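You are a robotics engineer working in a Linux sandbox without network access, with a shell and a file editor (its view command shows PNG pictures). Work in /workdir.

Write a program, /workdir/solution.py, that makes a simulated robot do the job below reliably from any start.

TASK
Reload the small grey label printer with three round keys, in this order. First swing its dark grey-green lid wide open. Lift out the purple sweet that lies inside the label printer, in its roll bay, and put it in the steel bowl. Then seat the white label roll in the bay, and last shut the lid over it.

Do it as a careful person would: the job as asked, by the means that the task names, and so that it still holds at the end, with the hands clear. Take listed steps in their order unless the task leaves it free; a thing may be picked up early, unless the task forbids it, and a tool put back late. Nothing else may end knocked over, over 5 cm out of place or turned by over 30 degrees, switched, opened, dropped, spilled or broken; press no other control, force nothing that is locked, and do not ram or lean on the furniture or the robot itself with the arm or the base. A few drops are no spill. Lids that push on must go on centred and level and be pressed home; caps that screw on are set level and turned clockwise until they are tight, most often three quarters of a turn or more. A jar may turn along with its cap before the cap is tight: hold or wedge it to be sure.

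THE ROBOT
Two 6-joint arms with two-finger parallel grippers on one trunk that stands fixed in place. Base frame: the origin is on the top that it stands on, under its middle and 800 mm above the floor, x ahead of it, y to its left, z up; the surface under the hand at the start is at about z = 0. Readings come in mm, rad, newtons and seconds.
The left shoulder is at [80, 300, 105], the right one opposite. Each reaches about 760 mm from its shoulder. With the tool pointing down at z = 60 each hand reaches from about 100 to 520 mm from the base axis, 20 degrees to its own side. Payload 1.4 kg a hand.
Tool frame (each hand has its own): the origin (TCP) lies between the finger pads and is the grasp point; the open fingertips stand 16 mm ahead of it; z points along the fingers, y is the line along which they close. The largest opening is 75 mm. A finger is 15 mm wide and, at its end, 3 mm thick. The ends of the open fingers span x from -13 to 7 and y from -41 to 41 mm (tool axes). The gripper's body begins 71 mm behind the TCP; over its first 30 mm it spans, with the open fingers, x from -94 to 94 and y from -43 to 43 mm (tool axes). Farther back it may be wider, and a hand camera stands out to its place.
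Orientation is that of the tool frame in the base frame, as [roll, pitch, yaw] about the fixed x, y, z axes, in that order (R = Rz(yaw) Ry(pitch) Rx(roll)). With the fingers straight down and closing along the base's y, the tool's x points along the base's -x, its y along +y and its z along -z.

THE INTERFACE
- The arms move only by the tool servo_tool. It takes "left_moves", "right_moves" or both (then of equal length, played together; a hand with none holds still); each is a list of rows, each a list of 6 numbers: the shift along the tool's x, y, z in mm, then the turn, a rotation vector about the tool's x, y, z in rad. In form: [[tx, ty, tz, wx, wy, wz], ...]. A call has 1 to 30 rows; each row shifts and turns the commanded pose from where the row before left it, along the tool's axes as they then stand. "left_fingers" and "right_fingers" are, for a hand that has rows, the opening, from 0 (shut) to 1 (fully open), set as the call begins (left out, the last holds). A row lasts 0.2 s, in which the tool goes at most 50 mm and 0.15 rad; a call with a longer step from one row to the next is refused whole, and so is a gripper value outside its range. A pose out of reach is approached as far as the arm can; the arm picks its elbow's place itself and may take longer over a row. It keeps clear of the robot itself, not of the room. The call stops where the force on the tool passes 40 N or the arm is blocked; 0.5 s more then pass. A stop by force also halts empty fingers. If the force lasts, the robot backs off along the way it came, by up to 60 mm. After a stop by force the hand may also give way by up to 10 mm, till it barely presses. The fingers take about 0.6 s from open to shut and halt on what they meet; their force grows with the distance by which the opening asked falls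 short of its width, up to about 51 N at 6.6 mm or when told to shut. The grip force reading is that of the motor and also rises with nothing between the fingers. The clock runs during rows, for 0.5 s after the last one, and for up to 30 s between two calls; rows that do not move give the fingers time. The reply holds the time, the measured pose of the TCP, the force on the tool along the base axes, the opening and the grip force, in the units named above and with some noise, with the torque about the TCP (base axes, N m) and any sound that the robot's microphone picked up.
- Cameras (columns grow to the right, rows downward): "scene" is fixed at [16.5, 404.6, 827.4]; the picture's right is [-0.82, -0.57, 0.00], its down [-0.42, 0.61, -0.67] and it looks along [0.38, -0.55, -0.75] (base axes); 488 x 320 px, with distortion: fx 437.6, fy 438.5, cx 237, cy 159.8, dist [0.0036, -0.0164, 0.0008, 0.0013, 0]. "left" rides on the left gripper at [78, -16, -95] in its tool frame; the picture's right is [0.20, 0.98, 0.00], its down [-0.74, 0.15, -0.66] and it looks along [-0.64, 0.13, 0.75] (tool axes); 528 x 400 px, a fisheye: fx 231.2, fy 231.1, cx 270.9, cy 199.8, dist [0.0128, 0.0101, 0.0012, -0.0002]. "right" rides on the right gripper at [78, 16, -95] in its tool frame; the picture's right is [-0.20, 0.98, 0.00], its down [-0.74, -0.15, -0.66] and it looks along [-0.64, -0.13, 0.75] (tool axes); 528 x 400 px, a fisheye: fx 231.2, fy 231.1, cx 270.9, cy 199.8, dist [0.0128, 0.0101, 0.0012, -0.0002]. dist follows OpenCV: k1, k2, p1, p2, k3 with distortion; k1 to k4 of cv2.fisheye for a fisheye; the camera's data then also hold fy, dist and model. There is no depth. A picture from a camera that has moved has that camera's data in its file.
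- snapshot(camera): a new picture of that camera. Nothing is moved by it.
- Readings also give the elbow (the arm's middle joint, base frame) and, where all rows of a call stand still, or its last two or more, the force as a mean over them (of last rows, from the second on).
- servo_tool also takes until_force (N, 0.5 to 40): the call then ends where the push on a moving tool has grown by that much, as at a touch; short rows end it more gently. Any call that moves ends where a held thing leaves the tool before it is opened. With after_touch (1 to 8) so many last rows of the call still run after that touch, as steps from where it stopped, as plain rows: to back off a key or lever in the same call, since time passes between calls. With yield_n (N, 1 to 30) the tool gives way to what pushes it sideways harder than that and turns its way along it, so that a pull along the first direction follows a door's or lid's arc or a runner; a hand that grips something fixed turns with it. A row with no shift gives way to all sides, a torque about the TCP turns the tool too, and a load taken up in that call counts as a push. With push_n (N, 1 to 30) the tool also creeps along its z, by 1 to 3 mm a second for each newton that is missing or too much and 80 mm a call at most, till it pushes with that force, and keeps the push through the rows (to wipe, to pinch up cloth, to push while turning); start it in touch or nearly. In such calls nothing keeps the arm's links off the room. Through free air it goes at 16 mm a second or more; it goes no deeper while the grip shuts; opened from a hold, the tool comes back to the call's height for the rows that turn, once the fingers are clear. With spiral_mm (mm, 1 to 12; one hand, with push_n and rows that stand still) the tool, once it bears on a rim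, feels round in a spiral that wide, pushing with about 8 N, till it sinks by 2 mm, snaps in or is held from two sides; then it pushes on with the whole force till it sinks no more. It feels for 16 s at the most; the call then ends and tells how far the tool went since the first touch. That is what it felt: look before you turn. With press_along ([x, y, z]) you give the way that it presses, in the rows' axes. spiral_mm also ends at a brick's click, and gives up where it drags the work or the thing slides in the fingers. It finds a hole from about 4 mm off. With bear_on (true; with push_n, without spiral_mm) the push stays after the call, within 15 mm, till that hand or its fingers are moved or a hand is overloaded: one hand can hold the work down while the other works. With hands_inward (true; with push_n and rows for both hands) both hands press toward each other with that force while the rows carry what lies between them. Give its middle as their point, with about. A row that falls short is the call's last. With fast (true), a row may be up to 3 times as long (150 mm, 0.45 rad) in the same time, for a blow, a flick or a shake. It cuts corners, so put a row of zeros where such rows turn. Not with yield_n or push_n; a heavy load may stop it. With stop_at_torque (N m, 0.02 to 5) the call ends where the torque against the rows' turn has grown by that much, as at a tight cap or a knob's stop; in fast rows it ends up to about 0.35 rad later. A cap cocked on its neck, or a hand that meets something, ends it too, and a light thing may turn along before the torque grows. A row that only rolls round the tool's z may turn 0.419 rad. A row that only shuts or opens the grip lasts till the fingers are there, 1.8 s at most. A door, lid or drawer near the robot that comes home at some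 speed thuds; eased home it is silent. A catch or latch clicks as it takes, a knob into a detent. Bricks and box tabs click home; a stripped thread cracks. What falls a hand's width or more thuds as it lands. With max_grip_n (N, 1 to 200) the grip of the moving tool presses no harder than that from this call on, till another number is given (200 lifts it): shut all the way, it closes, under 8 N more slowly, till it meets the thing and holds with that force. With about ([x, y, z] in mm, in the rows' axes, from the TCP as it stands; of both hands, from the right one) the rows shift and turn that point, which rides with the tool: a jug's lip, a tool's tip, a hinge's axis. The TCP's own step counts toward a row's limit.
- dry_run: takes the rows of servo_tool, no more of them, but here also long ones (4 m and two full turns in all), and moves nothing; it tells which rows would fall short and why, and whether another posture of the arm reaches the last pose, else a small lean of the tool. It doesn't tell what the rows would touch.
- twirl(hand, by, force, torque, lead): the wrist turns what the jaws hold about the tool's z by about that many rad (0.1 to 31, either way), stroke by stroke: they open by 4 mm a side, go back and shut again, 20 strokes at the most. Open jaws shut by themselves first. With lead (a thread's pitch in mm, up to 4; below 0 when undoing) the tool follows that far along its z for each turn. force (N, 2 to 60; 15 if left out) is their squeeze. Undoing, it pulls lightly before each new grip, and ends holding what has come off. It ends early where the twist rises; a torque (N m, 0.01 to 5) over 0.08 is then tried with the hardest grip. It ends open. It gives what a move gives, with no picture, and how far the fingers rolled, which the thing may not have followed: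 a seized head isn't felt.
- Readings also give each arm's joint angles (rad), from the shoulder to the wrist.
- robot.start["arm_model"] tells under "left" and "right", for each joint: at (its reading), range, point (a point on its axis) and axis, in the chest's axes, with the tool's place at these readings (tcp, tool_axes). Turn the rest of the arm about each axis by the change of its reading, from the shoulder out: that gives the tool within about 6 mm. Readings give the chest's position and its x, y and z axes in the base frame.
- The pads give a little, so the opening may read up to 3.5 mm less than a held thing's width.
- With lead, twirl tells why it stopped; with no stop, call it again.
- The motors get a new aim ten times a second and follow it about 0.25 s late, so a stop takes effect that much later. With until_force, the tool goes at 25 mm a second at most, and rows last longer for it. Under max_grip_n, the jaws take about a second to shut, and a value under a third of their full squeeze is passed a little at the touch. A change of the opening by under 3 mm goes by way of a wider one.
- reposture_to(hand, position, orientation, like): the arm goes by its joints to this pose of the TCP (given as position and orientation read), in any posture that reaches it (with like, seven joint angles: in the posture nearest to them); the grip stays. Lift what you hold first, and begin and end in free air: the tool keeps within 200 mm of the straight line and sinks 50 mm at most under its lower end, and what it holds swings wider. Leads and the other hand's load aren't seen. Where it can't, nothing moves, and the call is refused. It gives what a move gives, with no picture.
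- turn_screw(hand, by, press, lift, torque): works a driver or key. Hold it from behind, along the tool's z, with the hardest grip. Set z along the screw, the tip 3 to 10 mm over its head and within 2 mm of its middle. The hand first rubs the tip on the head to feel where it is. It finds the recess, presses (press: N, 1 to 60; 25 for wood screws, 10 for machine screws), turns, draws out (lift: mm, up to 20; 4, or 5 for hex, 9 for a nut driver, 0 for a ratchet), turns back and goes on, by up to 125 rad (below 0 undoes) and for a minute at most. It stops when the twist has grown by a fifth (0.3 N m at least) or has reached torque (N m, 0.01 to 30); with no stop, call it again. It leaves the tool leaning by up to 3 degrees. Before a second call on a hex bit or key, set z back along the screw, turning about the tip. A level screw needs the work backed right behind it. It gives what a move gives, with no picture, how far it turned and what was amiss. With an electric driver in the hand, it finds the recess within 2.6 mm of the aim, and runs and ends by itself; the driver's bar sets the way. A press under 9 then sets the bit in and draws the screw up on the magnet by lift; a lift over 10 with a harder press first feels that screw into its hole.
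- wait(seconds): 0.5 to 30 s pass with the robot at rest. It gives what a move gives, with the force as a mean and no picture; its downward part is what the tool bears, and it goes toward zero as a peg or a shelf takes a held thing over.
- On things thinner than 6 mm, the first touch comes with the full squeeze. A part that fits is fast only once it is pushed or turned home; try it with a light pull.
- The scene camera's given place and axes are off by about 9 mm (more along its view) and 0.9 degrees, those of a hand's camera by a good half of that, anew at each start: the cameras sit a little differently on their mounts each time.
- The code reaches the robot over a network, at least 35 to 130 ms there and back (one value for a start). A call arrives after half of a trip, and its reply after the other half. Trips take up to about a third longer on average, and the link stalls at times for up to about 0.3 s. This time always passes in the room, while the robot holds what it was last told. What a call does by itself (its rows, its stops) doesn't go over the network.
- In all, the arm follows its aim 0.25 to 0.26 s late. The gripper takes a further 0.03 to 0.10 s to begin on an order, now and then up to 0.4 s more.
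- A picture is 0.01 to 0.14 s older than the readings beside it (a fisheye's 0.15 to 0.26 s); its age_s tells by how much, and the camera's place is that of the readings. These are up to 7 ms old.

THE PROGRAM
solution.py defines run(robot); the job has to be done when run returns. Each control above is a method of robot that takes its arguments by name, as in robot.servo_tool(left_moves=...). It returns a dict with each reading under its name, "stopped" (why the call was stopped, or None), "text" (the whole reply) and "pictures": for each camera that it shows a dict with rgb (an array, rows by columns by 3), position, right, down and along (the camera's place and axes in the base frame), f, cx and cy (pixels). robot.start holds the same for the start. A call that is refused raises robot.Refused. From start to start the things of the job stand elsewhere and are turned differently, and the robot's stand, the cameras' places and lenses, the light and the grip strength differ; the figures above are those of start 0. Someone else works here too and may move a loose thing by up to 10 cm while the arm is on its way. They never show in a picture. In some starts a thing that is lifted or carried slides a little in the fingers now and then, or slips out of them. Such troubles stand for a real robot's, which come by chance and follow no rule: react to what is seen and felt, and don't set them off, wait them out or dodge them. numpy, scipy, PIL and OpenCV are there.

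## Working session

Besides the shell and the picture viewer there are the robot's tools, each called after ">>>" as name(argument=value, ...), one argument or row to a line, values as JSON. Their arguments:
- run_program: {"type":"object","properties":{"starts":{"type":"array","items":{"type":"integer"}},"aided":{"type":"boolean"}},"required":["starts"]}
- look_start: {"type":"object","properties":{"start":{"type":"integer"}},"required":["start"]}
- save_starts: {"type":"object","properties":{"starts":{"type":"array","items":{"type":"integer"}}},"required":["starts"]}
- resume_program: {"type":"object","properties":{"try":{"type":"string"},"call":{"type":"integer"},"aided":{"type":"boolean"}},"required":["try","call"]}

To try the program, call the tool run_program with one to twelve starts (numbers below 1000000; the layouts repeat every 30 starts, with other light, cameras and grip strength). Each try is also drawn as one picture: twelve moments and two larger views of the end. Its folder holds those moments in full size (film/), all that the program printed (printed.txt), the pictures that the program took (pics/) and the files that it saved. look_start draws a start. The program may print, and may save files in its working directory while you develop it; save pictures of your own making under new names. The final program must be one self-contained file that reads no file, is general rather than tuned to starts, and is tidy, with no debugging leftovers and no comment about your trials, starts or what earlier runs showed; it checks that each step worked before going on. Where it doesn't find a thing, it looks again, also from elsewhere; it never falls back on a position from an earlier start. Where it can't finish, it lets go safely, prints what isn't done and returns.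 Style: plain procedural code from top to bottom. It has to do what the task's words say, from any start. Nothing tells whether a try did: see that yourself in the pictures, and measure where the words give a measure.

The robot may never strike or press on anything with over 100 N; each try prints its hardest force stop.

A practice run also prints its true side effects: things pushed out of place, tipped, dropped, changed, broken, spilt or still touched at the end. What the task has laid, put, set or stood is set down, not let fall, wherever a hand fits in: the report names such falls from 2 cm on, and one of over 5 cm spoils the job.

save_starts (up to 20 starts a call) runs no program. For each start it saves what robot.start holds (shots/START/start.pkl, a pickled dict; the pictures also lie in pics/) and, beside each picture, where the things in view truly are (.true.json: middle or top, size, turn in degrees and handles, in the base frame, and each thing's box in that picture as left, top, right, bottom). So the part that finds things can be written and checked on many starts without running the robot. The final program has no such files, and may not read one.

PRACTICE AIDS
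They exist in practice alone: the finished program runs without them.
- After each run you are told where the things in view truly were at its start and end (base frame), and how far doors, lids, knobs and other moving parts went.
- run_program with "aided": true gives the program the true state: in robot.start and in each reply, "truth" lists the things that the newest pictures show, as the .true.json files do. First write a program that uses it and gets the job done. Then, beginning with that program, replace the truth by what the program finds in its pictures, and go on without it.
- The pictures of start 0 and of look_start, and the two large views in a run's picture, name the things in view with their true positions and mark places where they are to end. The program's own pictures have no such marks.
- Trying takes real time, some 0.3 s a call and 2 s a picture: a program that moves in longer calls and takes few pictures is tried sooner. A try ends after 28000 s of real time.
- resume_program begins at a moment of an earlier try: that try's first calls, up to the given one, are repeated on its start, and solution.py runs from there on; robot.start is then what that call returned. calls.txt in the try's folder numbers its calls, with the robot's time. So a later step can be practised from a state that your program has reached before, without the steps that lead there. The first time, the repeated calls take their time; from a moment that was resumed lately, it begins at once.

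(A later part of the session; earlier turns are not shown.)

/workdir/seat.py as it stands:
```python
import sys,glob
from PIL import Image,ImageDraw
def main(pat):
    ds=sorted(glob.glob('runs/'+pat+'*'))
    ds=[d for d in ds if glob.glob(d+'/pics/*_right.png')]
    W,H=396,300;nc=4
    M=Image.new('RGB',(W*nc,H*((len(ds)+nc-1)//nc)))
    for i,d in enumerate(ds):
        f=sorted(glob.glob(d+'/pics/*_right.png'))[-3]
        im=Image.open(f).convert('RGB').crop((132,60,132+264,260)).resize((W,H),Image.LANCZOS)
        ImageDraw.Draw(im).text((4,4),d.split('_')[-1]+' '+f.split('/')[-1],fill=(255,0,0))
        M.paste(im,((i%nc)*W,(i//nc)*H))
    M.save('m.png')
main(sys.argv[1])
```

View /workdir/m.png

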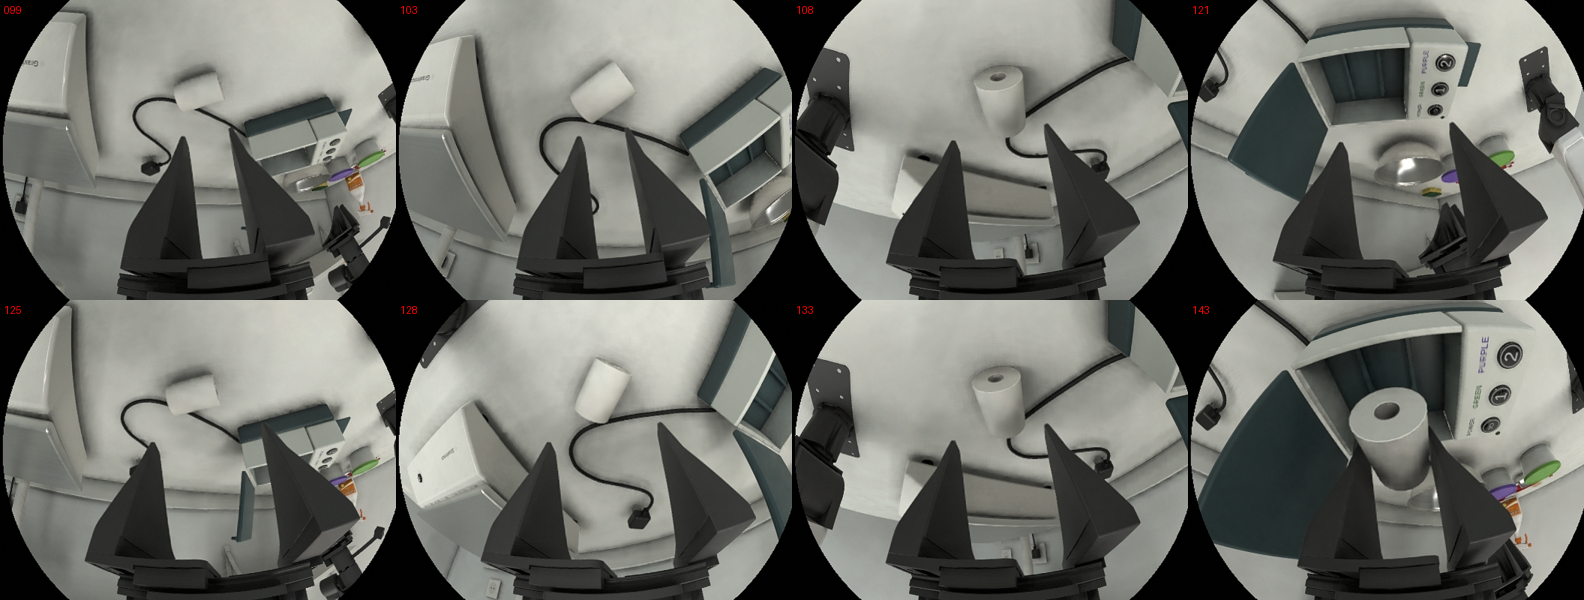

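>>> run_program(
  starts=[3010,3011,3012,3013,3014,3015,3016,3017,3018,3019],
)

```text
start 3010: the program ran to its end; ended at 278 s after 144 calls; force stops 0; side effects: none; picture: runs/026_start3010/film.png
truly, at the start (base frame, mm): lid of the label printer middle [306.0, -22.0, 92.0], turned to -0.0 degrees (shut 0.0, open 105.0); steel mixing bowl middle [546.0, 269.0, 40.0], turned 177.0 degrees; label roll middle [241.0, -216.0, 21.0], turned -126.0 degrees; label printer cord middle [363.0, -221.0, 9.0]; purple tub lid middle [370.0, 430.0, 64.0], turned -90.0 degrees; label printer plug middle [518.0, -248.0, 21.0], turned -129.0 degrees; tub with the purple lid middle [370.0, 430.0, 33.0], turned -90.0 degrees; green tub lid middle [230.0, 430.0, 64.0], turned -90.0 degrees; shop scale middle [370.0, -530.0, 210.0], turned -90.0 degrees; tub with the green lid middle [230.0, 430.0, 33.0], turned -90.0 degrees; power key of the label printer middle [258.0, 68.0, 89.0], slid to -0.0 (shut 0.0, open 2.0); green sweets key of the label printer middle [234.0, 39.0, 89.0], slid to -0.0 (shut 0.0, open 2.0); sweet scoop middle [300.0, 565.0, 21.0], turned 2.0 degrees; label printer middle [267.0, 11.0, 44.0], turned -130.0 degrees; purple sweets key of the label printer middle [210.0, 9.0, 89.0], slid to -0.0 (shut 0.0, open 2.0); tub with the white lid middle [606.0, 320.0, 463.0], turned -90.0 degrees
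truly, at the end (base frame, mm): lid of the label printer middle [306.0, -22.0, 92.0], turned to -0.0 degrees (shut 0.0, open 105.0); purple sweet middle [547.0, 268.0, 10.0], turned -97.0 degrees; steel mixing bowl middle [546.0, 269.0, 40.0], turned 177.0 degrees; roll bay of the label printer top [305.0, -21.0, 39.0], turned -130.0 degrees; label printer cord middle [363.0, -221.0, 9.0]; purple tub lid middle [370.0, 430.0, 64.0], turned -90.0 degrees; green tub lid middle [230.0, 430.0, 64.0], turned -90.0 degrees; tub with the purple lid middle [370.0, 430.0, 33.0], turned -90.0 degrees; tub with the green lid middle [230.0, 430.0, 33.0], turned -90.0 degrees; power key of the label printer middle [259.0, 68.0, 89.0], slid to -0.0 (shut 0.0, open 2.0); label printer plug middle [518.0, -248.0, 21.0], turned -129.0 degrees; shop scale middle [370.0, -530.0, 210.0], turned -90.0 degrees; green sweets key of the label printer middle [234.0, 39.0, 89.0], slid to -0.0 (shut 0.0, open 2.0); purple sweets key of the label printer middle [210.0, 9.0, 89.0], slid to -0.0 (shut 0.0, open 2.0); label printer middle [267.0, 11.0, 44.0], turned -130.0 degrees; sweet scoop middle [300.0, 565.0, 21.0], turned 2.0 degrees
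truly, parts that move: lid of the label printer turns from 0 (shut) to 105 (open) degrees: -0 at the start, -0 to 103.9 on the way, -0 at the end; power key of the label printer slides from 0 (shut) to 2 (open) mm: -0 at the start, -0 to -0 on the way, -0 at the end; green sweets key of the label printer slides from 0 (shut) to 2 (open) mm: -0 at the start, -0 to -0 on the way, -0 at the end; purple sweets key of the label printer slides from 0 (shut) to 2 (open) mm: -0 at the start, -0 to -0 on the way, -0 at the end; shop scale tare button slides from 0 (shut) to 2 (open) mm: -0 at the start, -0 to -0 on the way, -0 at the end
Done: the sweet is in the bowl, the roll is seated and the lid is shut.

start 3011: the program ran to its end; ended at 225 s after 123 calls; force stops 0; side effects: none; picture: runs/026_start3011/film.png
truly, at the start (base frame, mm): lid of the label printer middle [306.0, -22.0, 92.0], turned to -0.0 degrees (shut 0.0, open 105.0); steel mixing bowl middle [578.0, 203.0, 40.0], turned -149.0 degrees; label roll middle [136.0, -190.0, 21.0], turned -64.0 degrees; label printer cord middle [363.0, -221.0, 9.0]; purple tub lid middle [370.0, 430.0, 64.0], turned -90.0 degrees; label printer plug middle [518.0, -248.0, 21.0], turned -129.0 degrees; tub with the purple lid middle [370.0, 430.0, 33.0], turned -90.0 degrees; green tub lid middle [230.0, 430.0, 64.0], turned -90.0 degrees; shop scale middle [370.0, -530.0, 210.0], turned -90.0 degrees; tub with the green lid middle [230.0, 430.0, 33.0], turned -90.0 degrees; power key of the label printer middle [258.0, 68.0, 89.0], slid to -0.0 (shut 0.0, open 2.0); green sweets key of the label printer middle [234.0, 39.0, 89.0], slid to -0.0 (shut 0.0, open 2.0); sweet scoop middle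 [300.0, 565.0, 21.0], turned 2.0 degrees; label printer middle [267.0, 11.0, 44.0], turned -130.0 degrees; purple sweets key of the label printer middle [210.0, 9.0, 89.0], slid to -0.0 (shut 0.0, open 2.0); tub with the white lid middle [606.0, 320.0, 463.0], turned -90.0 degrees
truly, at the end (base frame, mm): lid of the label printer middle [306.0, -22.0, 92.0], turned to -0.0 degrees (shut 0.0, open 105.0); purple sweet middle [581.0, 207.0, 10.0], turned -111.0 degrees; steel mixing bowl middle [578.0, 203.0, 40.0], turned -149.0 degrees; roll bay of the label printer top [305.0, -21.0, 39.0], turned -130.0 degrees; purple tub lid middle [370.0, 430.0, 64.0], turned -90.0 degrees; label printer cord middle [363.0, -221.0, 9.0]; green tub lid middle [230.0, 430.0, 64.0], turned -90.0 degrees; tub with the purple lid middle [370.0, 430.0, 33.0], turned -90.0 degrees; tub with the green lid middle [230.0, 430.0, 33.0], turned -90.0 degrees; label printer plug middle [518.0, -248.0, 21.0], turned -129.0 degrees; power key of the label printer middle [259.0, 68.0, 89.0], slid to -0.0 (shut 0.0, open 2.0); shop scale middle [370.0, -530.0, 210.0], turned -90.0 degrees; green sweets key of the label printer middle [234.0, 39.0, 89.0], slid to -0.0 (shut 0.0, open 2.0); purple sweets key of the label printer middle [210.0, 9.0, 89.0], slid to -0.0 (shut 0.0, open 2.0); label printer middle [267.0, 11.0, 44.0], turned -130.0 degrees; sweet scoop middle [300.0, 565.0, 21.0], turned 2.0 degrees
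truly, parts that move: lid of the label printer turns from 0 (shut) to 105 (open) degrees: -0 at the start, -0 to 102.7 on the way, -0 at the end; power key of the label printer slides from 0 (shut) to 2 (open) mm: -0 at the start, -0 to -0 on the way, -0 at the end; green sweets key of the label printer slides from 0 (shut) to 2 (open) mm: -0 at the start, -0 to -0 on the way, -0 at the end; purple sweets key of the label printer slides from 0 (shut) to 2 (open) mm: -0 at the start, -0 to -0 on the way, -0 at the end; shop scale tare button slides from 0 (shut) to 2 (open) mm: -0 at the start, -0 to -0 on the way, -0 at the end
Done: the sweet is in the bowl, the roll is seated and the lid is shut.

start 3012: the program ran to its end; ended at 227 s after 125 calls; force stops 0; side effects: none; picture: runs/026_start3012/film.png
truly, at the start (base frame, mm): lid of the label printer middle [306.0, 28.0, 92.0], turned to -0.0 degrees (shut 0.0, open 105.0); steel mixing bowl middle [509.0, 197.0, 40.0], turned 1.0 degrees; label roll middle [185.0, -202.0, 21.0], turned -3.0 degrees; label printer cord middle [363.0, -171.0, 9.0]; label printer plug middle [518.0, -198.0, 21.0], turned -129.0 degrees; shop scale middle [370.0, -480.0, 210.0], turned -90.0 degrees; purple tub lid middle [370.0, 480.0, 64.0], turned -90.0 degrees; tub with the purple lid middle [370.0, 480.0, 33.0], turned -90.0 degrees; power key of the label printer middle [258.0, 118.0, 89.0], slid to -0.0 (shut 0.0, open 2.0); green tub lid middle [230.0, 480.0, 64.0], turned -90.0 degrees; green sweets key of the label printer middle [234.0, 89.0, 89.0], slid to -0.0 (shut 0.0, open 2.0); tub with the green lid middle [230.0, 480.0, 33.0], turned -90.0 degrees; label printer middle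 [267.0, 61.0, 44.0], turned -130.0 degrees; purple sweets key of the label printer middle [210.0, 59.0, 89.0], slid to -0.0 (shut 0.0, open 2.0); sweet scoop middle [300.0, 615.0, 21.0], turned 2.0 degrees
truly, at the end (base frame, mm): lid of the label printer middle [306.0, 28.0, 92.0], turned to -0.0 degrees (shut 0.0, open 105.0); purple sweet middle [504.0, 200.0, 10.0], turned -106.0 degrees; steel mixing bowl middle [509.0, 197.0, 40.0], turned 1.0 degrees; power key of the label printer middle [259.0, 118.0, 89.0], slid to -0.0 (shut 0.0, open 2.0); label printer cord middle [363.0, -171.0, 9.0]; shop scale middle [370.0, -480.0, 210.0], turned -90.0 degrees; purple tub lid middle [370.0, 480.0, 64.0], turned -90.0 degrees; green sweets key of the label printer middle [234.0, 88.0, 89.0], slid to -0.0 (shut 0.0, open 2.0); green tub lid middle [230.0, 480.0, 64.0], turned -90.0 degrees; tub with the purple lid middle [370.0, 480.0, 33.0], turned -90.0 degrees; label printer plug middle [518.0, -198.0, 21.0], turned -129.0 degrees; purple sweets key of the label printer middle [210.0, 59.0, 89.0], slid to -0.0 (shut 0.0, open 2.0); tub with the green lid middle [230.0, 480.0, 33.0], turned -90.0 degrees; label printer middle [268.0, 60.0, 44.0], turned -130.0 degrees; shop scale tare button middle [226.0, -540.0, 64.0], slid to -0.0 (shut 0.0, open 2.0); sweet scoop middle [300.0, 615.0, 21.0], turned 2.0 degrees
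truly, parts that move: lid of the label printer turns from 0 (shut) to 105 (open) degrees: -0 at the start, -0 to 103.1 on the way, -0 at the end; power key of the label printer slides from 0 (shut) to 2 (open) mm: -0 at the start, -0 to -0 on the way, -0 at the end; green sweets key of the label printer slides from 0 (shut) to 2 (open) mm: -0 at the start, -0 to -0 on the way, -0 at the end; purple sweets key of the label printer slides from 0 (shut) to 2 (open) mm: -0 at the start, -0 to -0 on the way, -0 at the end; shop scale tare button slides from 0 (shut) to 2 (open) mm: -0 at the start, -0 to -0 on the way, -0 at the end
Done: the sweet is in the bowl, the roll is seated and the lid is shut.

start 3013: the program ran to its end; ended at 238 s after 125 calls; force stops 0; side effects: none; picture: runs/026_start3013/film.png
truly, at the start (base frame, mm): lid of the label printer middle [306.0, -22.0, 92.0], turned to -0.0 degrees (shut 0.0, open 105.0); steel mixing bowl middle [567.0, 232.0, 40.0], turned -18.0 degrees; label roll middle [137.0, -159.0, 21.0], turned -39.0 degrees; label printer cord middle [363.0, -221.0, 9.0]; purple tub lid middle [370.0, 430.0, 64.0], turned -90.0 degrees; label printer plug middle [518.0, -248.0, 21.0], turned -129.0 degrees; tub with the purple lid middle [370.0, 430.0, 33.0], turned -90.0 degrees; green tub lid middle [230.0, 430.0, 64.0], turned -90.0 degrees; shop scale middle [370.0, -530.0, 210.0], turned -90.0 degrees; tub with the green lid middle [230.0, 430.0, 33.0], turned -90.0 degrees; power key of the label printer middle [258.0, 68.0, 89.0], slid to -0.0 (shut 0.0, open 2.0); green sweets key of the label printer middle [234.0, 39.0, 89.0], slid to -0.0 (shut 0.0, open 2.0); sweet scoop middle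 [300.0, 565.0, 21.0], turned 2.0 degrees; label printer middle [267.0, 11.0, 44.0], turned -130.0 degrees; purple sweets key of the label printer middle [210.0, 9.0, 89.0], slid to -0.0 (shut 0.0, open 2.0); tongs middle [326.0, 690.0, 15.0], turned 0.0 degrees
truly, at the end (base frame, mm): lid of the label printer middle [306.0, -22.0, 92.0], turned to -0.0 degrees (shut 0.0, open 105.0); purple sweet middle [566.0, 234.0, 10.0], turned -98.0 degrees; steel mixing bowl middle [567.0, 232.0, 40.0], turned -18.0 degrees; roll bay of the label printer top [305.0, -21.0, 39.0], turned -130.0 degrees; purple tub lid middle [370.0, 430.0, 64.0], turned -90.0 degrees; label printer cord middle [362.0, -221.0, 9.0]; green tub lid middle [230.0, 430.0, 64.0], turned -90.0 degrees; tub with the purple lid middle [370.0, 430.0, 33.0], turned -90.0 degrees; tub with the green lid middle [230.0, 430.0, 33.0], turned -90.0 degrees; power key of the label printer middle [259.0, 68.0, 89.0], slid to -0.0 (shut 0.0, open 2.0); label printer plug middle [518.0, -248.0, 21.0], turned -129.0 degrees; shop scale middle [370.0, -530.0, 210.0], turned -90.0 degrees; green sweets key of the label printer middle [234.0, 38.0, 89.0], slid to -0.0 (shut 0.0, open 2.0); purple sweets key of the label printer middle [210.0, 9.0, 89.0], slid to -0.0 (shut 0.0, open 2.0); label printer middle [267.0, 10.0, 44.0], turned -130.0 degrees; sweet scoop middle [300.0, 565.0, 21.0], turned 2.0 degrees
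truly, parts that move: lid of the label printer turns from 0 (shut) to 105 (open) degrees: -0 at the start, -0 to 103.6 on the way, -0 at the end; power key of the label printer slides from 0 (shut) to 2 (open) mm: -0 at the start, -0 to -0 on the way, -0 at the end; green sweets key of the label printer slides from 0 (shut) to 2 (open) mm: -0 at the start, -0 to -0 on the way, -0 at the end; purple sweets key of the label printer slides from 0 (shut) to 2 (open) mm: -0 at the start, -0 to -0 on the way, -0 at the end; shop scale tare button slides from 0 (shut) to 2 (open) mm: -0 at the start, -0 to -0 on the way, -0 at the end
Done: the sweet is in the bowl, the roll is seated and the lid is shut.

start 3014: the program ran to its end; ended at 297 s after 151 calls; force stops 0; side effects: none; picture: runs/026_start3014/film.png
truly, at the start (base frame, mm): lid of the label printer middle [306.0, -22.0, 92.0], turned to -0.0 degrees (shut 0.0, open 105.0); steel mixing bowl middle [427.0, 256.0, 40.0], turned 4.0 degrees; label roll middle [311.0, -209.0, 21.0], turned -54.0 degrees; label printer cord middle [365.0, -219.0, 36.0]; purple tub lid middle [370.0, 430.0, 64.0], turned -90.0 degrees; label printer plug middle [518.0, -248.0, 21.0], turned -129.0 degrees; tub with the purple lid middle [370.0, 430.0, 33.0], turned -90.0 degrees; green tub lid middle [230.0, 430.0, 64.0], turned -90.0 degrees; tub with the green lid middle [230.0, 430.0, 33.0], turned -90.0 degrees; shop scale middle [370.0, -530.0, 210.0], turned -90.0 degrees; green sweets key of the label printer middle [234.0, 39.0, 89.0], slid to -0.0 (shut 0.0, open 2.0); sweet scoop middle [300.0, 565.0, 21.0], turned 2.0 degrees; label printer middle [267.0, 11.0, 44.0], turned -130.0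 degrees; purple sweets key of the label printer middle [210.0, 9.0, 89.0], slid to -0.0 (shut 0.0, open 2.0); tub with the white lid middle [606.0, 320.0, 463.0], turned -90.0 degrees; tongs middle [326.0, 690.0, 15.0], turned 0.0 degrees
truly, at the end (base frame, mm): lid of the label printer middle [306.0, -22.0, 92.0], turned to -0.0 degrees (shut 0.0, open 105.0); purple sweet middle [423.0, 257.0, 10.0], turned -94.0 degrees; steel mixing bowl middle [427.0, 256.0, 40.0], turned 4.0 degrees; label roll middle [305.0, -21.0, 62.0], turned 50.0 degrees; roll bay of the label printer top [305.0, -21.0, 39.0], turned -130.0 degrees; label printer cord middle [361.0, -222.0, 16.0]; purple tub lid middle [370.0, 430.0, 64.0], turned -90.0 degrees; tub with the purple lid middle [370.0, 430.0, 33.0], turned -90.0 degrees; power key of the label printer middle [259.0, 68.0, 89.0], slid to -0.0 (shut 0.0, open 2.0); label printer plug middle [513.0, -244.0, 20.0], turned -128.0 degrees; shop scale middle [370.0, -530.0, 210.0], turned -90.0 degrees; green sweets key of the label printer middle [234.0, 39.0, 89.0], slid to -0.0 (shut 0.0, open 2.0); label printer middle [268.0, 11.0, 44.0], turned -130.0 degrees; sweet scoop middle [300.0, 565.0, 21.0], turned 2.0 degrees; tub with the white lid middle [606.0, 320.0, 463.0], turned -90.0 degrees; white tub lid middle [606.0, 320.0, 494.0], turned -90.0 degrees
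truly, parts that move: lid of the label printer turns from 0 (shut) to 105 (open) degrees: -0 at the start, -0 to 103.4 on the way, -0 at the end; green sweets key of the label printer slides from 0 (shut) to 2 (open) mm: -0 at the start, -0 to -0 on the way, -0 at the end; purple sweets key of the label printer slides from 0 (shut) to 2 (open) mm: -0 at the start, -0 to -0 on the way, -0 at the end; power key of the label printer slides from 0 (shut) to 2 (open) mm: -0 at the start, -0 to -0 on the way, -0 at the end; shop scale tare button slides from 0 (shut) to 2 (open) mm: -0 at the start, -0 to -0 on the way, -0 at the end
Done: the sweet is in the bowl, the roll is seated and the lid is shut.

start 3015: the program ran to its end; ended at 329 s after 162 calls; force stops 0; side effects: none; picture: runs/026_start3015/film.png
truly, at the start (base frame, mm): lid of the label printer middle [306.0, -22.0, 92.0], turned to -0.0 degrees (shut 0.0, open 105.0); steel mixing bowl middle [562.0, 164.0, 40.0], turned -131.0 degrees; label roll middle [296.0, -187.0, 21.0], turned 49.0 degrees; label printer cord middle [362.0, -216.0, 37.0]; purple tub lid middle [370.0, 430.0, 64.0], turned -90.0 degrees; label printer plug middle [518.0, -247.0, 21.0], turned -129.0 degrees; tub with the purple lid middle [370.0, 430.0, 33.0], turned -90.0 degrees; green tub lid middle [230.0, 430.0, 64.0], turned -90.0 degrees; shop scale middle [370.0, -530.0, 210.0], turned -90.0 degrees; tub with the green lid middle [230.0, 430.0, 33.0], turned -90.0 degrees; power key of the label printer middle [258.0, 68.0, 89.0], slid to -0.0 (shut 0.0, open 2.0); green sweets key of the label printer middle [234.0, 39.0, 89.0], slid to -0.0 (shut 0.0, open 2.0); sweet scoop middle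 [300.0, 565.0, 21.0], turned 2.0 degrees; label printer middle [267.0, 11.0, 44.0], turned -130.0 degrees; purple sweets key of the label printer middle [210.0, 9.0, 89.0], slid to -0.0 (shut 0.0, open 2.0); tub with the white lid middle [606.0, 320.0, 463.0], turned -90.0 degrees
truly, at the end (base frame, mm): lid of the label printer middle [306.0, -22.0, 92.0], turned to -0.0 degrees (shut 0.0, open 105.0); purple sweet middle [563.0, 165.0, 10.0], turned -105.0 degrees; steel mixing bowl middle [562.0, 165.0, 40.0], turned -131.0 degrees; roll bay of the label printer top [305.0, -21.0, 39.0], turned -130.0 degrees; label printer cord middle [367.0, -213.0, 22.0]; purple tub lid middle [370.0, 430.0, 64.0], turned -90.0 degrees; green tub lid middle [230.0, 430.0, 64.0], turned -90.0 degrees; tub with the purple lid middle [370.0, 430.0, 33.0], turned -90.0 degrees; tub with the green lid middle [230.0, 430.0, 33.0], turned -90.0 degrees; power key of the label printer middle [259.0, 68.0, 89.0], slid to -0.0 (shut 0.0, open 2.0); label printer plug middle [528.0, -235.0, 21.0], turned -127.0 degrees; shop scale middle [370.0, -530.0, 210.0], turned -90.0 degrees; green sweets key of the label printer middle [234.0, 39.0, 89.0], slid to -0.0 (shut 0.0, open 2.0); purple sweets key of the label printer middle [210.0, 9.0, 89.0], slid to -0.0 (shut 0.0, open 2.0); label printer middle [267.0, 11.0, 44.0], turned -130.0 degrees; sweet scoop middle [300.0, 565.0, 21.0], turned 2.0 degrees
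truly, parts that move: lid of the label printer turns from 0 (shut) to 105 (open) degrees: -0 at the start, -0 to 102.7 on the way, -0 at the end; power key of the label printer slides from 0 (shut) to 2 (open) mm: -0 at the start, -0 to -0 on the way, -0 at the end; green sweets key of the label printer slides from 0 (shut) to 2 (open) mm: -0 at the start, -0 to -0 on the way, -0 at the end; purple sweets key of the label printer slides from 0 (shut) to 2 (open) mm: -0 at the start, -0 to -0 on the way, -0 at the end; shop scale tare button slides from 0 (shut) to 2 (open) mm: -0 at the start, -0 to -0 on the way, -0 at the end
Done: the sweet is in the bowl, the roll is seated and the lid is shut.

start 3016: the program ran to its end; ended at 246 s after 131 calls; force stops 0; side effects: none; picture: runs/026_start3016/film.png
truly, at the start (base frame, mm): lid of the label printer middle [306.0, -122.0, 92.0], turned to -0.0 degrees (shut 0.0, open 105.0); steel mixing bowl middle [529.0, 100.0, 40.0], turned -98.0 degrees; label roll middle [215.0, -354.0, 21.0], turned 28.0 degrees; roll bay of the label printer top [305.0, -121.0, 39.0], turned -130.0 degrees; purple tub lid middle [370.0, 330.0, 64.0], turned -90.0 degrees; tub with the purple lid middle [370.0, 330.0, 33.0], turned -90.0 degrees; label printer cord middle [363.0, -321.0, 9.0]; label printer plug middle [518.0, -348.0, 21.0], turned -129.0 degrees; green tub lid middle [230.0, 330.0, 64.0], turned -90.0 degrees; tub with the green lid middle [230.0, 330.0, 33.0], turned -90.0 degrees; sweet scoop middle [300.0, 465.0, 21.0], turned 2.0 degrees; label printer middle [267.0, -89.0, 44.0], turned -130.0 degrees; purple sweets key of the label printer middle [210.0, -91.0, 89.0],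 slid to -0.0 (shut 0.0, open 2.0); green sweets key of the label printer middle [234.0, -61.0, 89.0], slid to -0.0 (shut 0.0, open 2.0); power key of the label printer middle [258.0, -32.0, 89.0], slid to -0.0 (shut 0.0, open 2.0); tongs middle [326.0, 590.0, 15.0], turned 0.0 degrees
truly, at the end (base frame, mm): lid of the label printer middle [307.0, -122.0, 92.0], turned to -0.0 degrees (shut 0.0, open 105.0); purple sweet middle [535.0, 99.0, 10.0], turned -115.0 degrees; steel mixing bowl middle [529.0, 100.0, 40.0], turned -98.0 degrees; roll bay of the label printer top [305.0, -120.0, 39.0], turned -130.0 degrees; purple tub lid middle [370.0, 330.0, 64.0], turned -90.0 degrees; green tub lid middle [230.0, 330.0, 64.0], turned -90.0 degrees; tub with the purple lid middle [370.0, 330.0, 33.0], turned -90.0 degrees; label printer cord middle [362.0, -321.0, 9.0]; tub with the green lid middle [230.0, 330.0, 33.0], turned -90.0 degrees; purple sweets key of the label printer middle [210.0, -90.0, 89.0], slid to -0.0 (shut 0.0, open 2.0); label printer middle [268.0, -89.0, 44.0], turned -130.0 degrees; label printer plug middle [518.0, -348.0, 21.0], turned -129.0 degrees; green sweets key of the label printer middle [235.0, -61.0, 89.0], slid to -0.0 (shut 0.0, open 2.0); power key of the label printer middle [259.0, -32.0, 89.0], slid to -0.0 (shut 0.0, open 2.0); ink pad middle [606.0, 375.0, 438.0], turned -90.0 degrees; shop scale middle [370.0, -630.0, 210.0], turned -90.0 degrees
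truly, parts that move: lid of the label printer turns from 0 (shut) to 105 (open) degrees: -0 at the start, -0 to 102.4 on the way, -0 at the end; purple sweets key of the label printer slides from 0 (shut) to 2 (open) mm: -0 at the start, -0 to -0 on the way, -0 at the end; green sweets key of the label printer slides from 0 (shut) to 2 (open) mm: -0 at the start, -0 to -0 on the way, -0 at the end; power key of the label printer slides from 0 (shut) to 2 (open) mm: -0 at the start, -0 to -0 on the way, -0 at the end; shop scale tare button slides from 0 (shut) to 2 (open) mm: -0 at the start, -0 to -0 on the way, -0 at the end
Done: the sweet is in the bowl, the roll is seated and the lid is shut.

start 3017: the program ran to its end; ended at 242 s after 126 calls; force stops 0; side effects: none; picture: runs/026_start3017/film.png
truly, at the start (base frame, mm): lid of the label printer middle [306.0, 28.0, 92.0], turned to -0.0 degrees (shut 0.0, open 105.0); steel mixing bowl middle [531.0, 270.0, 40.0], turned 154.0 degrees; label roll middle [285.0, -224.0, 21.0], turned 4.0 degrees; label printer cord middle [372.0, -176.0, 10.0]; label printer plug middle [518.0, -198.0, 21.0], turned -129.0 degrees; shop scale middle [370.0, -480.0, 210.0], turned -90.0 degrees; purple tub lid middle [370.0, 480.0, 64.0], turned -90.0 degrees; tub with the purple lid middle [370.0, 480.0, 33.0], turned -90.0 degrees; power key of the label printer middle [258.0, 118.0, 89.0], slid to -0.0 (shut 0.0, open 2.0); green tub lid middle [230.0, 480.0, 64.0], turned -90.0 degrees; tub with the green lid middle [230.0, 480.0, 33.0], turned -90.0 degrees; green sweets key of the label printer middle [234.0, 89.0, 89.0], slid to -0.0 (shut 0.0, open 2.0); label printer middle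 [267.0, 61.0, 44.0], turned -130.0 degrees; purple sweets key of the label printer middle [210.0, 59.0, 89.0], slid to -0.0 (shut 0.0, open 2.0); sweet scoop middle [300.0, 615.0, 21.0], turned 2.0 degrees; tub with the white lid middle [606.0, 370.0, 463.0], turned -90.0 degrees
truly, at the end (base frame, mm): lid of the label printer middle [306.0, 28.0, 92.0], turned to -0.0 degrees (shut 0.0, open 105.0); purple sweet middle [532.0, 270.0, 10.0], turned -86.0 degrees; steel mixing bowl middle [531.0, 270.0, 40.0], turned 154.0 degrees; power key of the label printer middle [258.0, 118.0, 89.0], slid to -0.0 (shut 0.0, open 2.0); label printer cord middle [373.0, -176.0, 10.0]; shop scale middle [370.0, -480.0, 210.0], turned -90.0 degrees; purple tub lid middle [370.0, 480.0, 64.0], turned -90.0 degrees; green sweets key of the label printer middle [234.0, 89.0, 89.0], slid to -0.0 (shut 0.0, open 2.0); green tub lid middle [230.0, 480.0, 64.0], turned -90.0 degrees; tub with the purple lid middle [370.0, 480.0, 33.0], turned -90.0 degrees; label printer plug middle [518.0, -198.0, 21.0], turned -129.0 degrees; purple sweets key of the label printer middle [210.0, 59.0, 89.0], slid to -0.0 (shut 0.0, open 2.0); tub with the green lid middle [230.0, 480.0, 33.0], turned -90.0 degrees; label printer middle [267.0, 61.0, 44.0], turned -130.0 degrees; sweet scoop middle [300.0, 615.0, 21.0], turned 2.0 degrees; tub with the white lid middle [606.0, 370.0, 463.0], turned -90.0 degrees
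truly, parts that move: lid of the label printer turns from 0 (shut) to 105 (open) degrees: -0 at the start, -0 to 103 on the way, -0 at the end; power key of the label printer slides from 0 (shut) to 2 (open) mm: -0 at the start, -0 to -0 on the way, -0 at the end; green sweets key of the label printer slides from 0 (shut) to 2 (open) mm: -0 at the start, -0 to -0 on the way, -0 at the end; purple sweets key of the label printer slides from 0 (shut) to 2 (open) mm: -0 at the start, -0 to -0 on the way, -0 at the end; shop scale tare button slides from 0 (shut) to 2 (open) mm: -0 at the start, -0 to -0 on the way, -0 at the end
Done: the sweet is in the bowl, the roll is seated and the lid is shut.

start 3018: the program ran to its end; ended at 280 s after 144 calls; force stops 0; side effects: none; picture: runs/026_start3018/film.png
truly, at the start (base frame, mm): lid of the label printer middle [306.0, 28.0, 92.0], turned to -0.0 degrees (shut 0.0, open 105.0); steel mixing bowl middle [526.0, 263.0, 40.0], turned -105.0 degrees; label roll middle [317.0, -184.0, 21.0], turned 40.0 degrees; label printer cord middle [362.0, -170.0, 30.0]; label printer plug middle [518.0, -198.0, 21.0], turned -129.0 degrees; shop scale middle [370.0, -480.0, 210.0], turned -90.0 degrees; purple tub lid middle [370.0, 480.0, 64.0], turned -90.0 degrees; tub with the purple lid middle [370.0, 480.0, 33.0], turned -90.0 degrees; power key of the label printer middle [258.0, 118.0, 89.0], slid to -0.0 (shut 0.0, open 2.0); green tub lid middle [230.0, 480.0, 64.0], turned -90.0 degrees; green sweets key of the label printer middle [234.0, 89.0, 89.0], slid to -0.0 (shut 0.0, open 2.0); tub with the green lid middle [230.0, 480.0, 33.0], turned -90.0 degrees; label printer middle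 [267.0, 61.0, 44.0], turned -130.0 degrees; purple sweets key of the label printer middle [210.0, 59.0, 89.0], slid to -0.0 (shut 0.0, open 2.0); sweet scoop middle [300.0, 615.0, 21.0], turned 2.0 degrees; tub with the white lid middle [606.0, 370.0, 463.0], turned -90.0 degrees
truly, at the end (base frame, mm): lid of the label printer middle [306.0, 28.0, 92.0], turned to -0.0 degrees (shut 0.0, open 105.0); purple sweet middle [517.0, 263.0, 10.0], turned -94.0 degrees; steel mixing bowl middle [526.0, 263.0, 40.0], turned -105.0 degrees; roll bay of the label printer top [305.0, 30.0, 39.0], turned -130.0 degrees; label printer cord middle [359.0, -171.0, 11.0]; shop scale middle [370.0, -480.0, 210.0], turned -90.0 degrees; purple tub lid middle [370.0, 480.0, 64.0], turned -90.0 degrees; green tub lid middle [230.0, 480.0, 64.0], turned -90.0 degrees; label printer plug middle [514.0, -195.0, 20.0], turned -127.0 degrees; tub with the purple lid middle [370.0, 480.0, 33.0], turned -90.0 degrees; tub with the green lid middle [230.0, 480.0, 33.0], turned -90.0 degrees; label printer middle [268.0, 61.0, 44.0], turned -130.0 degrees; shop scale tare button middle [226.0, -540.0, 64.0], slid to -0.0 (shut 0.0, open 2.0); sweet scoop middle [300.0, 615.0, 21.0], turned 2.0 degrees; tub with the white lid middle [606.0, 370.0, 463.0], turned -90.0 degrees; white tub lid middle [606.0, 370.0, 494.0], turned -90.0 degrees
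truly, parts that move: lid of the label printer turns from 0 (shut) to 105 (open) degrees: -0 at the start, -0 to 102.9 on the way, -0 at the end; power key of the label printer slides from 0 (shut) to 2 (open) mm: -0 at the start, -0 to -0 on the way, -0 at the end; green sweets key of the label printer slides from 0 (shut) to 2 (open) mm: -0 at the start, -0 to -0 on the way, -0 at the end; purple sweets key of the label printer slides from 0 (shut) to 2 (open) mm: -0 at the start, -0 to -0 on the way, -0 at the end; shop scale tare button slides from 0 (shut) to 2 (open) mm: -0 at the start, -0 to -0 on the way, -0 at the end
Done: the sweet is in the bowl, the roll is seated and the lid is shut.

start 3019: the program ran to its end; ended at 259 s after 182 calls; force stops 0; side effects: none; picture: runs/026_start3019/film.png
truly, at the start (base frame, mm): lid of the label printer middle [306.0, -122.0, 92.0], turned to -0.0 degrees (shut 0.0, open 105.0); steel mixing bowl middle [561.0, 90.0, 40.0], turned 170.0 degrees; label roll middle [218.0, -353.0, 21.0], turned 46.0 degrees; roll bay of the label printer top [305.0, -121.0, 39.0], turned -130.0 degrees; purple tub lid middle [370.0, 330.0, 64.0], turned -90.0 degrees; tub with the purple lid middle [370.0, 330.0, 33.0], turned -90.0 degrees; label printer cord middle [363.0, -321.0, 9.0]; label printer plug middle [518.0, -348.0, 21.0], turned -129.0 degrees; green tub lid middle [230.0, 330.0, 64.0], turned -90.0 degrees; tub with the green lid middle [230.0, 330.0, 33.0], turned -90.0 degrees; sweet scoop middle [300.0, 465.0, 21.0], turned 2.0 degrees; label printer middle [267.0, -89.0, 44.0], turned -130.0 degrees; purple sweets key of the label printer middle [210.0, -91.0, 89.0], slid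 to -0.0 (shut 0.0, open 2.0); green sweets key of the label printer middle [234.0, -61.0, 89.0], slid to -0.0 (shut 0.0, open 2.0); power key of the label printer middle [258.0, -32.0, 89.0], slid to -0.0 (shut 0.0, open 2.0); tongs middle [326.0, 590.0, 15.0], turned 0.0 degrees
truly, at the end (base frame, mm): lid of the label printer middle [306.0, -122.0, 92.0], turned to -0.0 degrees (shut 0.0, open 105.0); purple sweet middle [559.0, 92.0, 10.0], turned -117.0 degrees; steel mixing bowl middle [561.0, 90.0, 40.0], turned 170.0 degrees; roll bay of the label printer top [305.0, -120.0, 39.0], turned -130.0 degrees; purple tub lid middle [370.0, 330.0, 64.0], turned -90.0 degrees; green tub lid middle [230.0, 330.0, 64.0], turned -90.0 degrees; tub with the purple lid middle [370.0, 330.0, 33.0], turned -90.0 degrees; label printer cord middle [363.0, -321.0, 9.0]; tub with the green lid middle [230.0, 330.0, 33.0], turned -90.0 degrees; label printer middle [268.0, -89.0, 44.0], turned -130.0 degrees; sweet scoop middle [300.0, 465.0, 21.0], turned 2.0 degrees; label printer plug middle [518.0, -348.0, 21.0], turned -129.0 degrees; tongs middle [326.0, 590.0, 15.0], turned 0.0 degrees; shop scale middle [370.0, -630.0, 210.0], turned -90.0 degrees; top drawer middle [240.0, 548.0, -112.0], slid to 0.0 (shut 0.0, open 695.0)
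truly, parts that move: lid of the label printer turns from 0 (shut) to 105 (open) degrees: -0 at the start, -0 to 105 on the way, -0 at the end; purple sweets key of the label printer slides from 0 (shut) to 2 (open) mm: -0 at the start, -0 to -0 on the way, -0 at the end; green sweets key of the label printer slides from 0 (shut) to 2 (open) mm: -0 at the start, -0 to -0 on the way, -0 at the end; power key of the label printer slides from 0 (shut) to 2 (open) mm: -0 at the start, -0 to -0 on the way, -0 at the end; shop scale tare button slides from 0 (shut) to 2 (open) mm: -0 at the start, -0 to -0 on the way, -0 at the end; top drawer slides from 0 (shut) to 695 (open) mm: 0 at the start, 0 to 0 on the way, 0 at the end
Done: the sweet is in the bowl, the roll is seated and the lid is shut.
```

```bash
cd /workdir; python3 seat.py 026; cp m.png m0.png; ls runs/026_start3019/pics | grep png | tr '\n' ' '; echo; ls runs/026_start3010/pics | grep png| tr '\n' ' '; echo; awk '{printf "%s:%s:%s ",$1,$2,substr($4,1,3)}' runs/026_start3019/calls.txt
```

```text
000_left.png 000_right.png 000_scene.png 008_left.png 011_left.png 015_left.png 019_left.png 022_left.png 026_left.png 032_right.png 036_right.png 040_right.png 045_right.png 059_right.png 067_left.png 072_left.png 085_left.png 095_left.png 100_right.png 104_right.png 109_right.png 173_right.png 176_right.png 180_right.png 187_right.png 193_right.png 207_right.png 
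000_left.png 000_right.png 000_scene.png 008_left.png 011_left.png 015_left.png 019_left.png 022_left.png 031_left.png 037_right.png 040_right.png 044_right.png 049_right.png 064_right.png 071_left.png 077_left.png 090_left.png 097_left.png 103_right.png 107_right.png 112_right.png 117_right.png 120_right.png 124_right.png 129_right.png 138_right.png 141_right.png 148_right.png 154_right.png 169_right.png 
1:0.1:dry 2:2.3:ser 3:2.4:dry 4:4.5:ser 5:4.7:dry 6:7.4:ser 7:7.5:sna 8:8.5:dry 9:10.2:ser 10:10.3:sna 11:11.1:dry 12:13.8:ser 13:13.9:sna 14:14.8:dry 15:19.3:ser 16:19.4:sna 17:20.1:dry 18:23.7:ser 19:23.8:sna 20:26.7:dry 21:28.5:ser 22:28.6:sna 23:30.2:dry 24:32.4:ser 25:32.5:dry 26:35.1:ser 27:35.1:sna 28:35.9:dry 29:39.5:ser 30:39.5:sna 31:40.1:dry 32:46.1:ser 33:46.1:sna 34:53.4:ser 35:53.5:dry 36:56.9:ser 37:56.9:sna 38:57.5:dry 39:61.5:ser 40:62.6:ser 41:63.4:ser 42:64.2:ser 43:65.5:ser 44:68.5:ser 45:74.5:ser 46:75.7:ser 47:77.5:ser 48:77.6:sna 49:78.5:dry 50:85.0:ser 51:86.6:ser 52:86.7:dry 53:90.1:ser 54:90.1:sna 55:91.5:ser 56:97.9:dry 57:99.8:ser 58:99.9:sna 59:101.7:ser 60:102.4:ser 61:103.2:ser 62:104.0:ser 63:105.4:ser 64:106.2:ser 65:108.6:ser 66:110.7:ser 67:111.1:dry 68:115.9:ser 69:116.0:sna 70:119.7:ser 71:120.5:ser 72:121.2:ser 73:122.0:ser 74:123.2:ser 75:124.3:ser 76:126.3:ser 77:126.3:sna 78:126.5:dry 79:129.7:ser 80:129.8:dry 81:132.4:ser 82:132.4:sna 83:137.2:dry 84:140.3:ser 85:140.3:sna 86:147.5:ser 87:148.1:dry 88:151.4:ser 89:151.5:sna 90:158.4:ser 91:159.2:ser 92:160.6:ser 93:163.3:ser 94:165.5:ser 95:167.0:dry 96:167.3:dry 97:167.7:dry 98:168.0:dry 99:168.5:dry 100:168.8:dry 101:169.3:dry 102:169.7:dry 103:170.2:dry 104:170.4:dry 105:170.8:dry 106:171.2:dry 107:171.6:dry 108:171.8:dry 109:172.4:dry 110:172.8:dry 111:173.2:dry 112:173.5:dry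 113:173.8:dry 114:174.3:dry 115:174.7:dry 116:175.2:dry 117:175.6:dry 118:176.2:dry 119:176.5:dry 120:176.8:dry 121:177.1:dry 122:177.3:dry 123:177.7:dry 124:178.0:dry 125:178.4:dry 126:178.7:dry 127:179.2:dry 128:179.5:dry 129:179.8:dry 130:180.2:dry 131:180.5:dry 132:180.8:dry 133:181.1:dry 134:181.7:dry 135:182.0:dry 136:182.5:dry 137:183.1:dry 138:183.6:dry 139:183.9:dry 140:184.4:dry 141:184.7:dry 142:185.3:dry 143:186.0:dry 144:186.6:dry 145:187.2:dry 146:187.8:dry 147:188.4:dry 148:188.9:dry 149:189.0:sna 150:191.7:dry 151:195.1:ser 152:195.1:sna 153:200.8:dry 154:202.5:ser 155:202.6:sna 156:208.5:ser 157:209.3:ser 158:211.1:ser 159:212.2:ser 160:214.0:ser 161:214.0:sna 162:217.5:ser 163:218.6:dry 164:225.2:ser 165:227.9:ser 166:228.0:sna 167:230.3:ser 168:231.1:ser 169:232.4:ser 170:233.2:ser 171:236.2:ser 172:242.2:ser 173:247.6:ser 174:249.6:ser 175:251.2:ser 176:251.3:dry 177:255.1:ser 178:255.1:sna 179:255.6:dry 180:258.2:ser 181:258.2:dry 182:259.2:ser 
```

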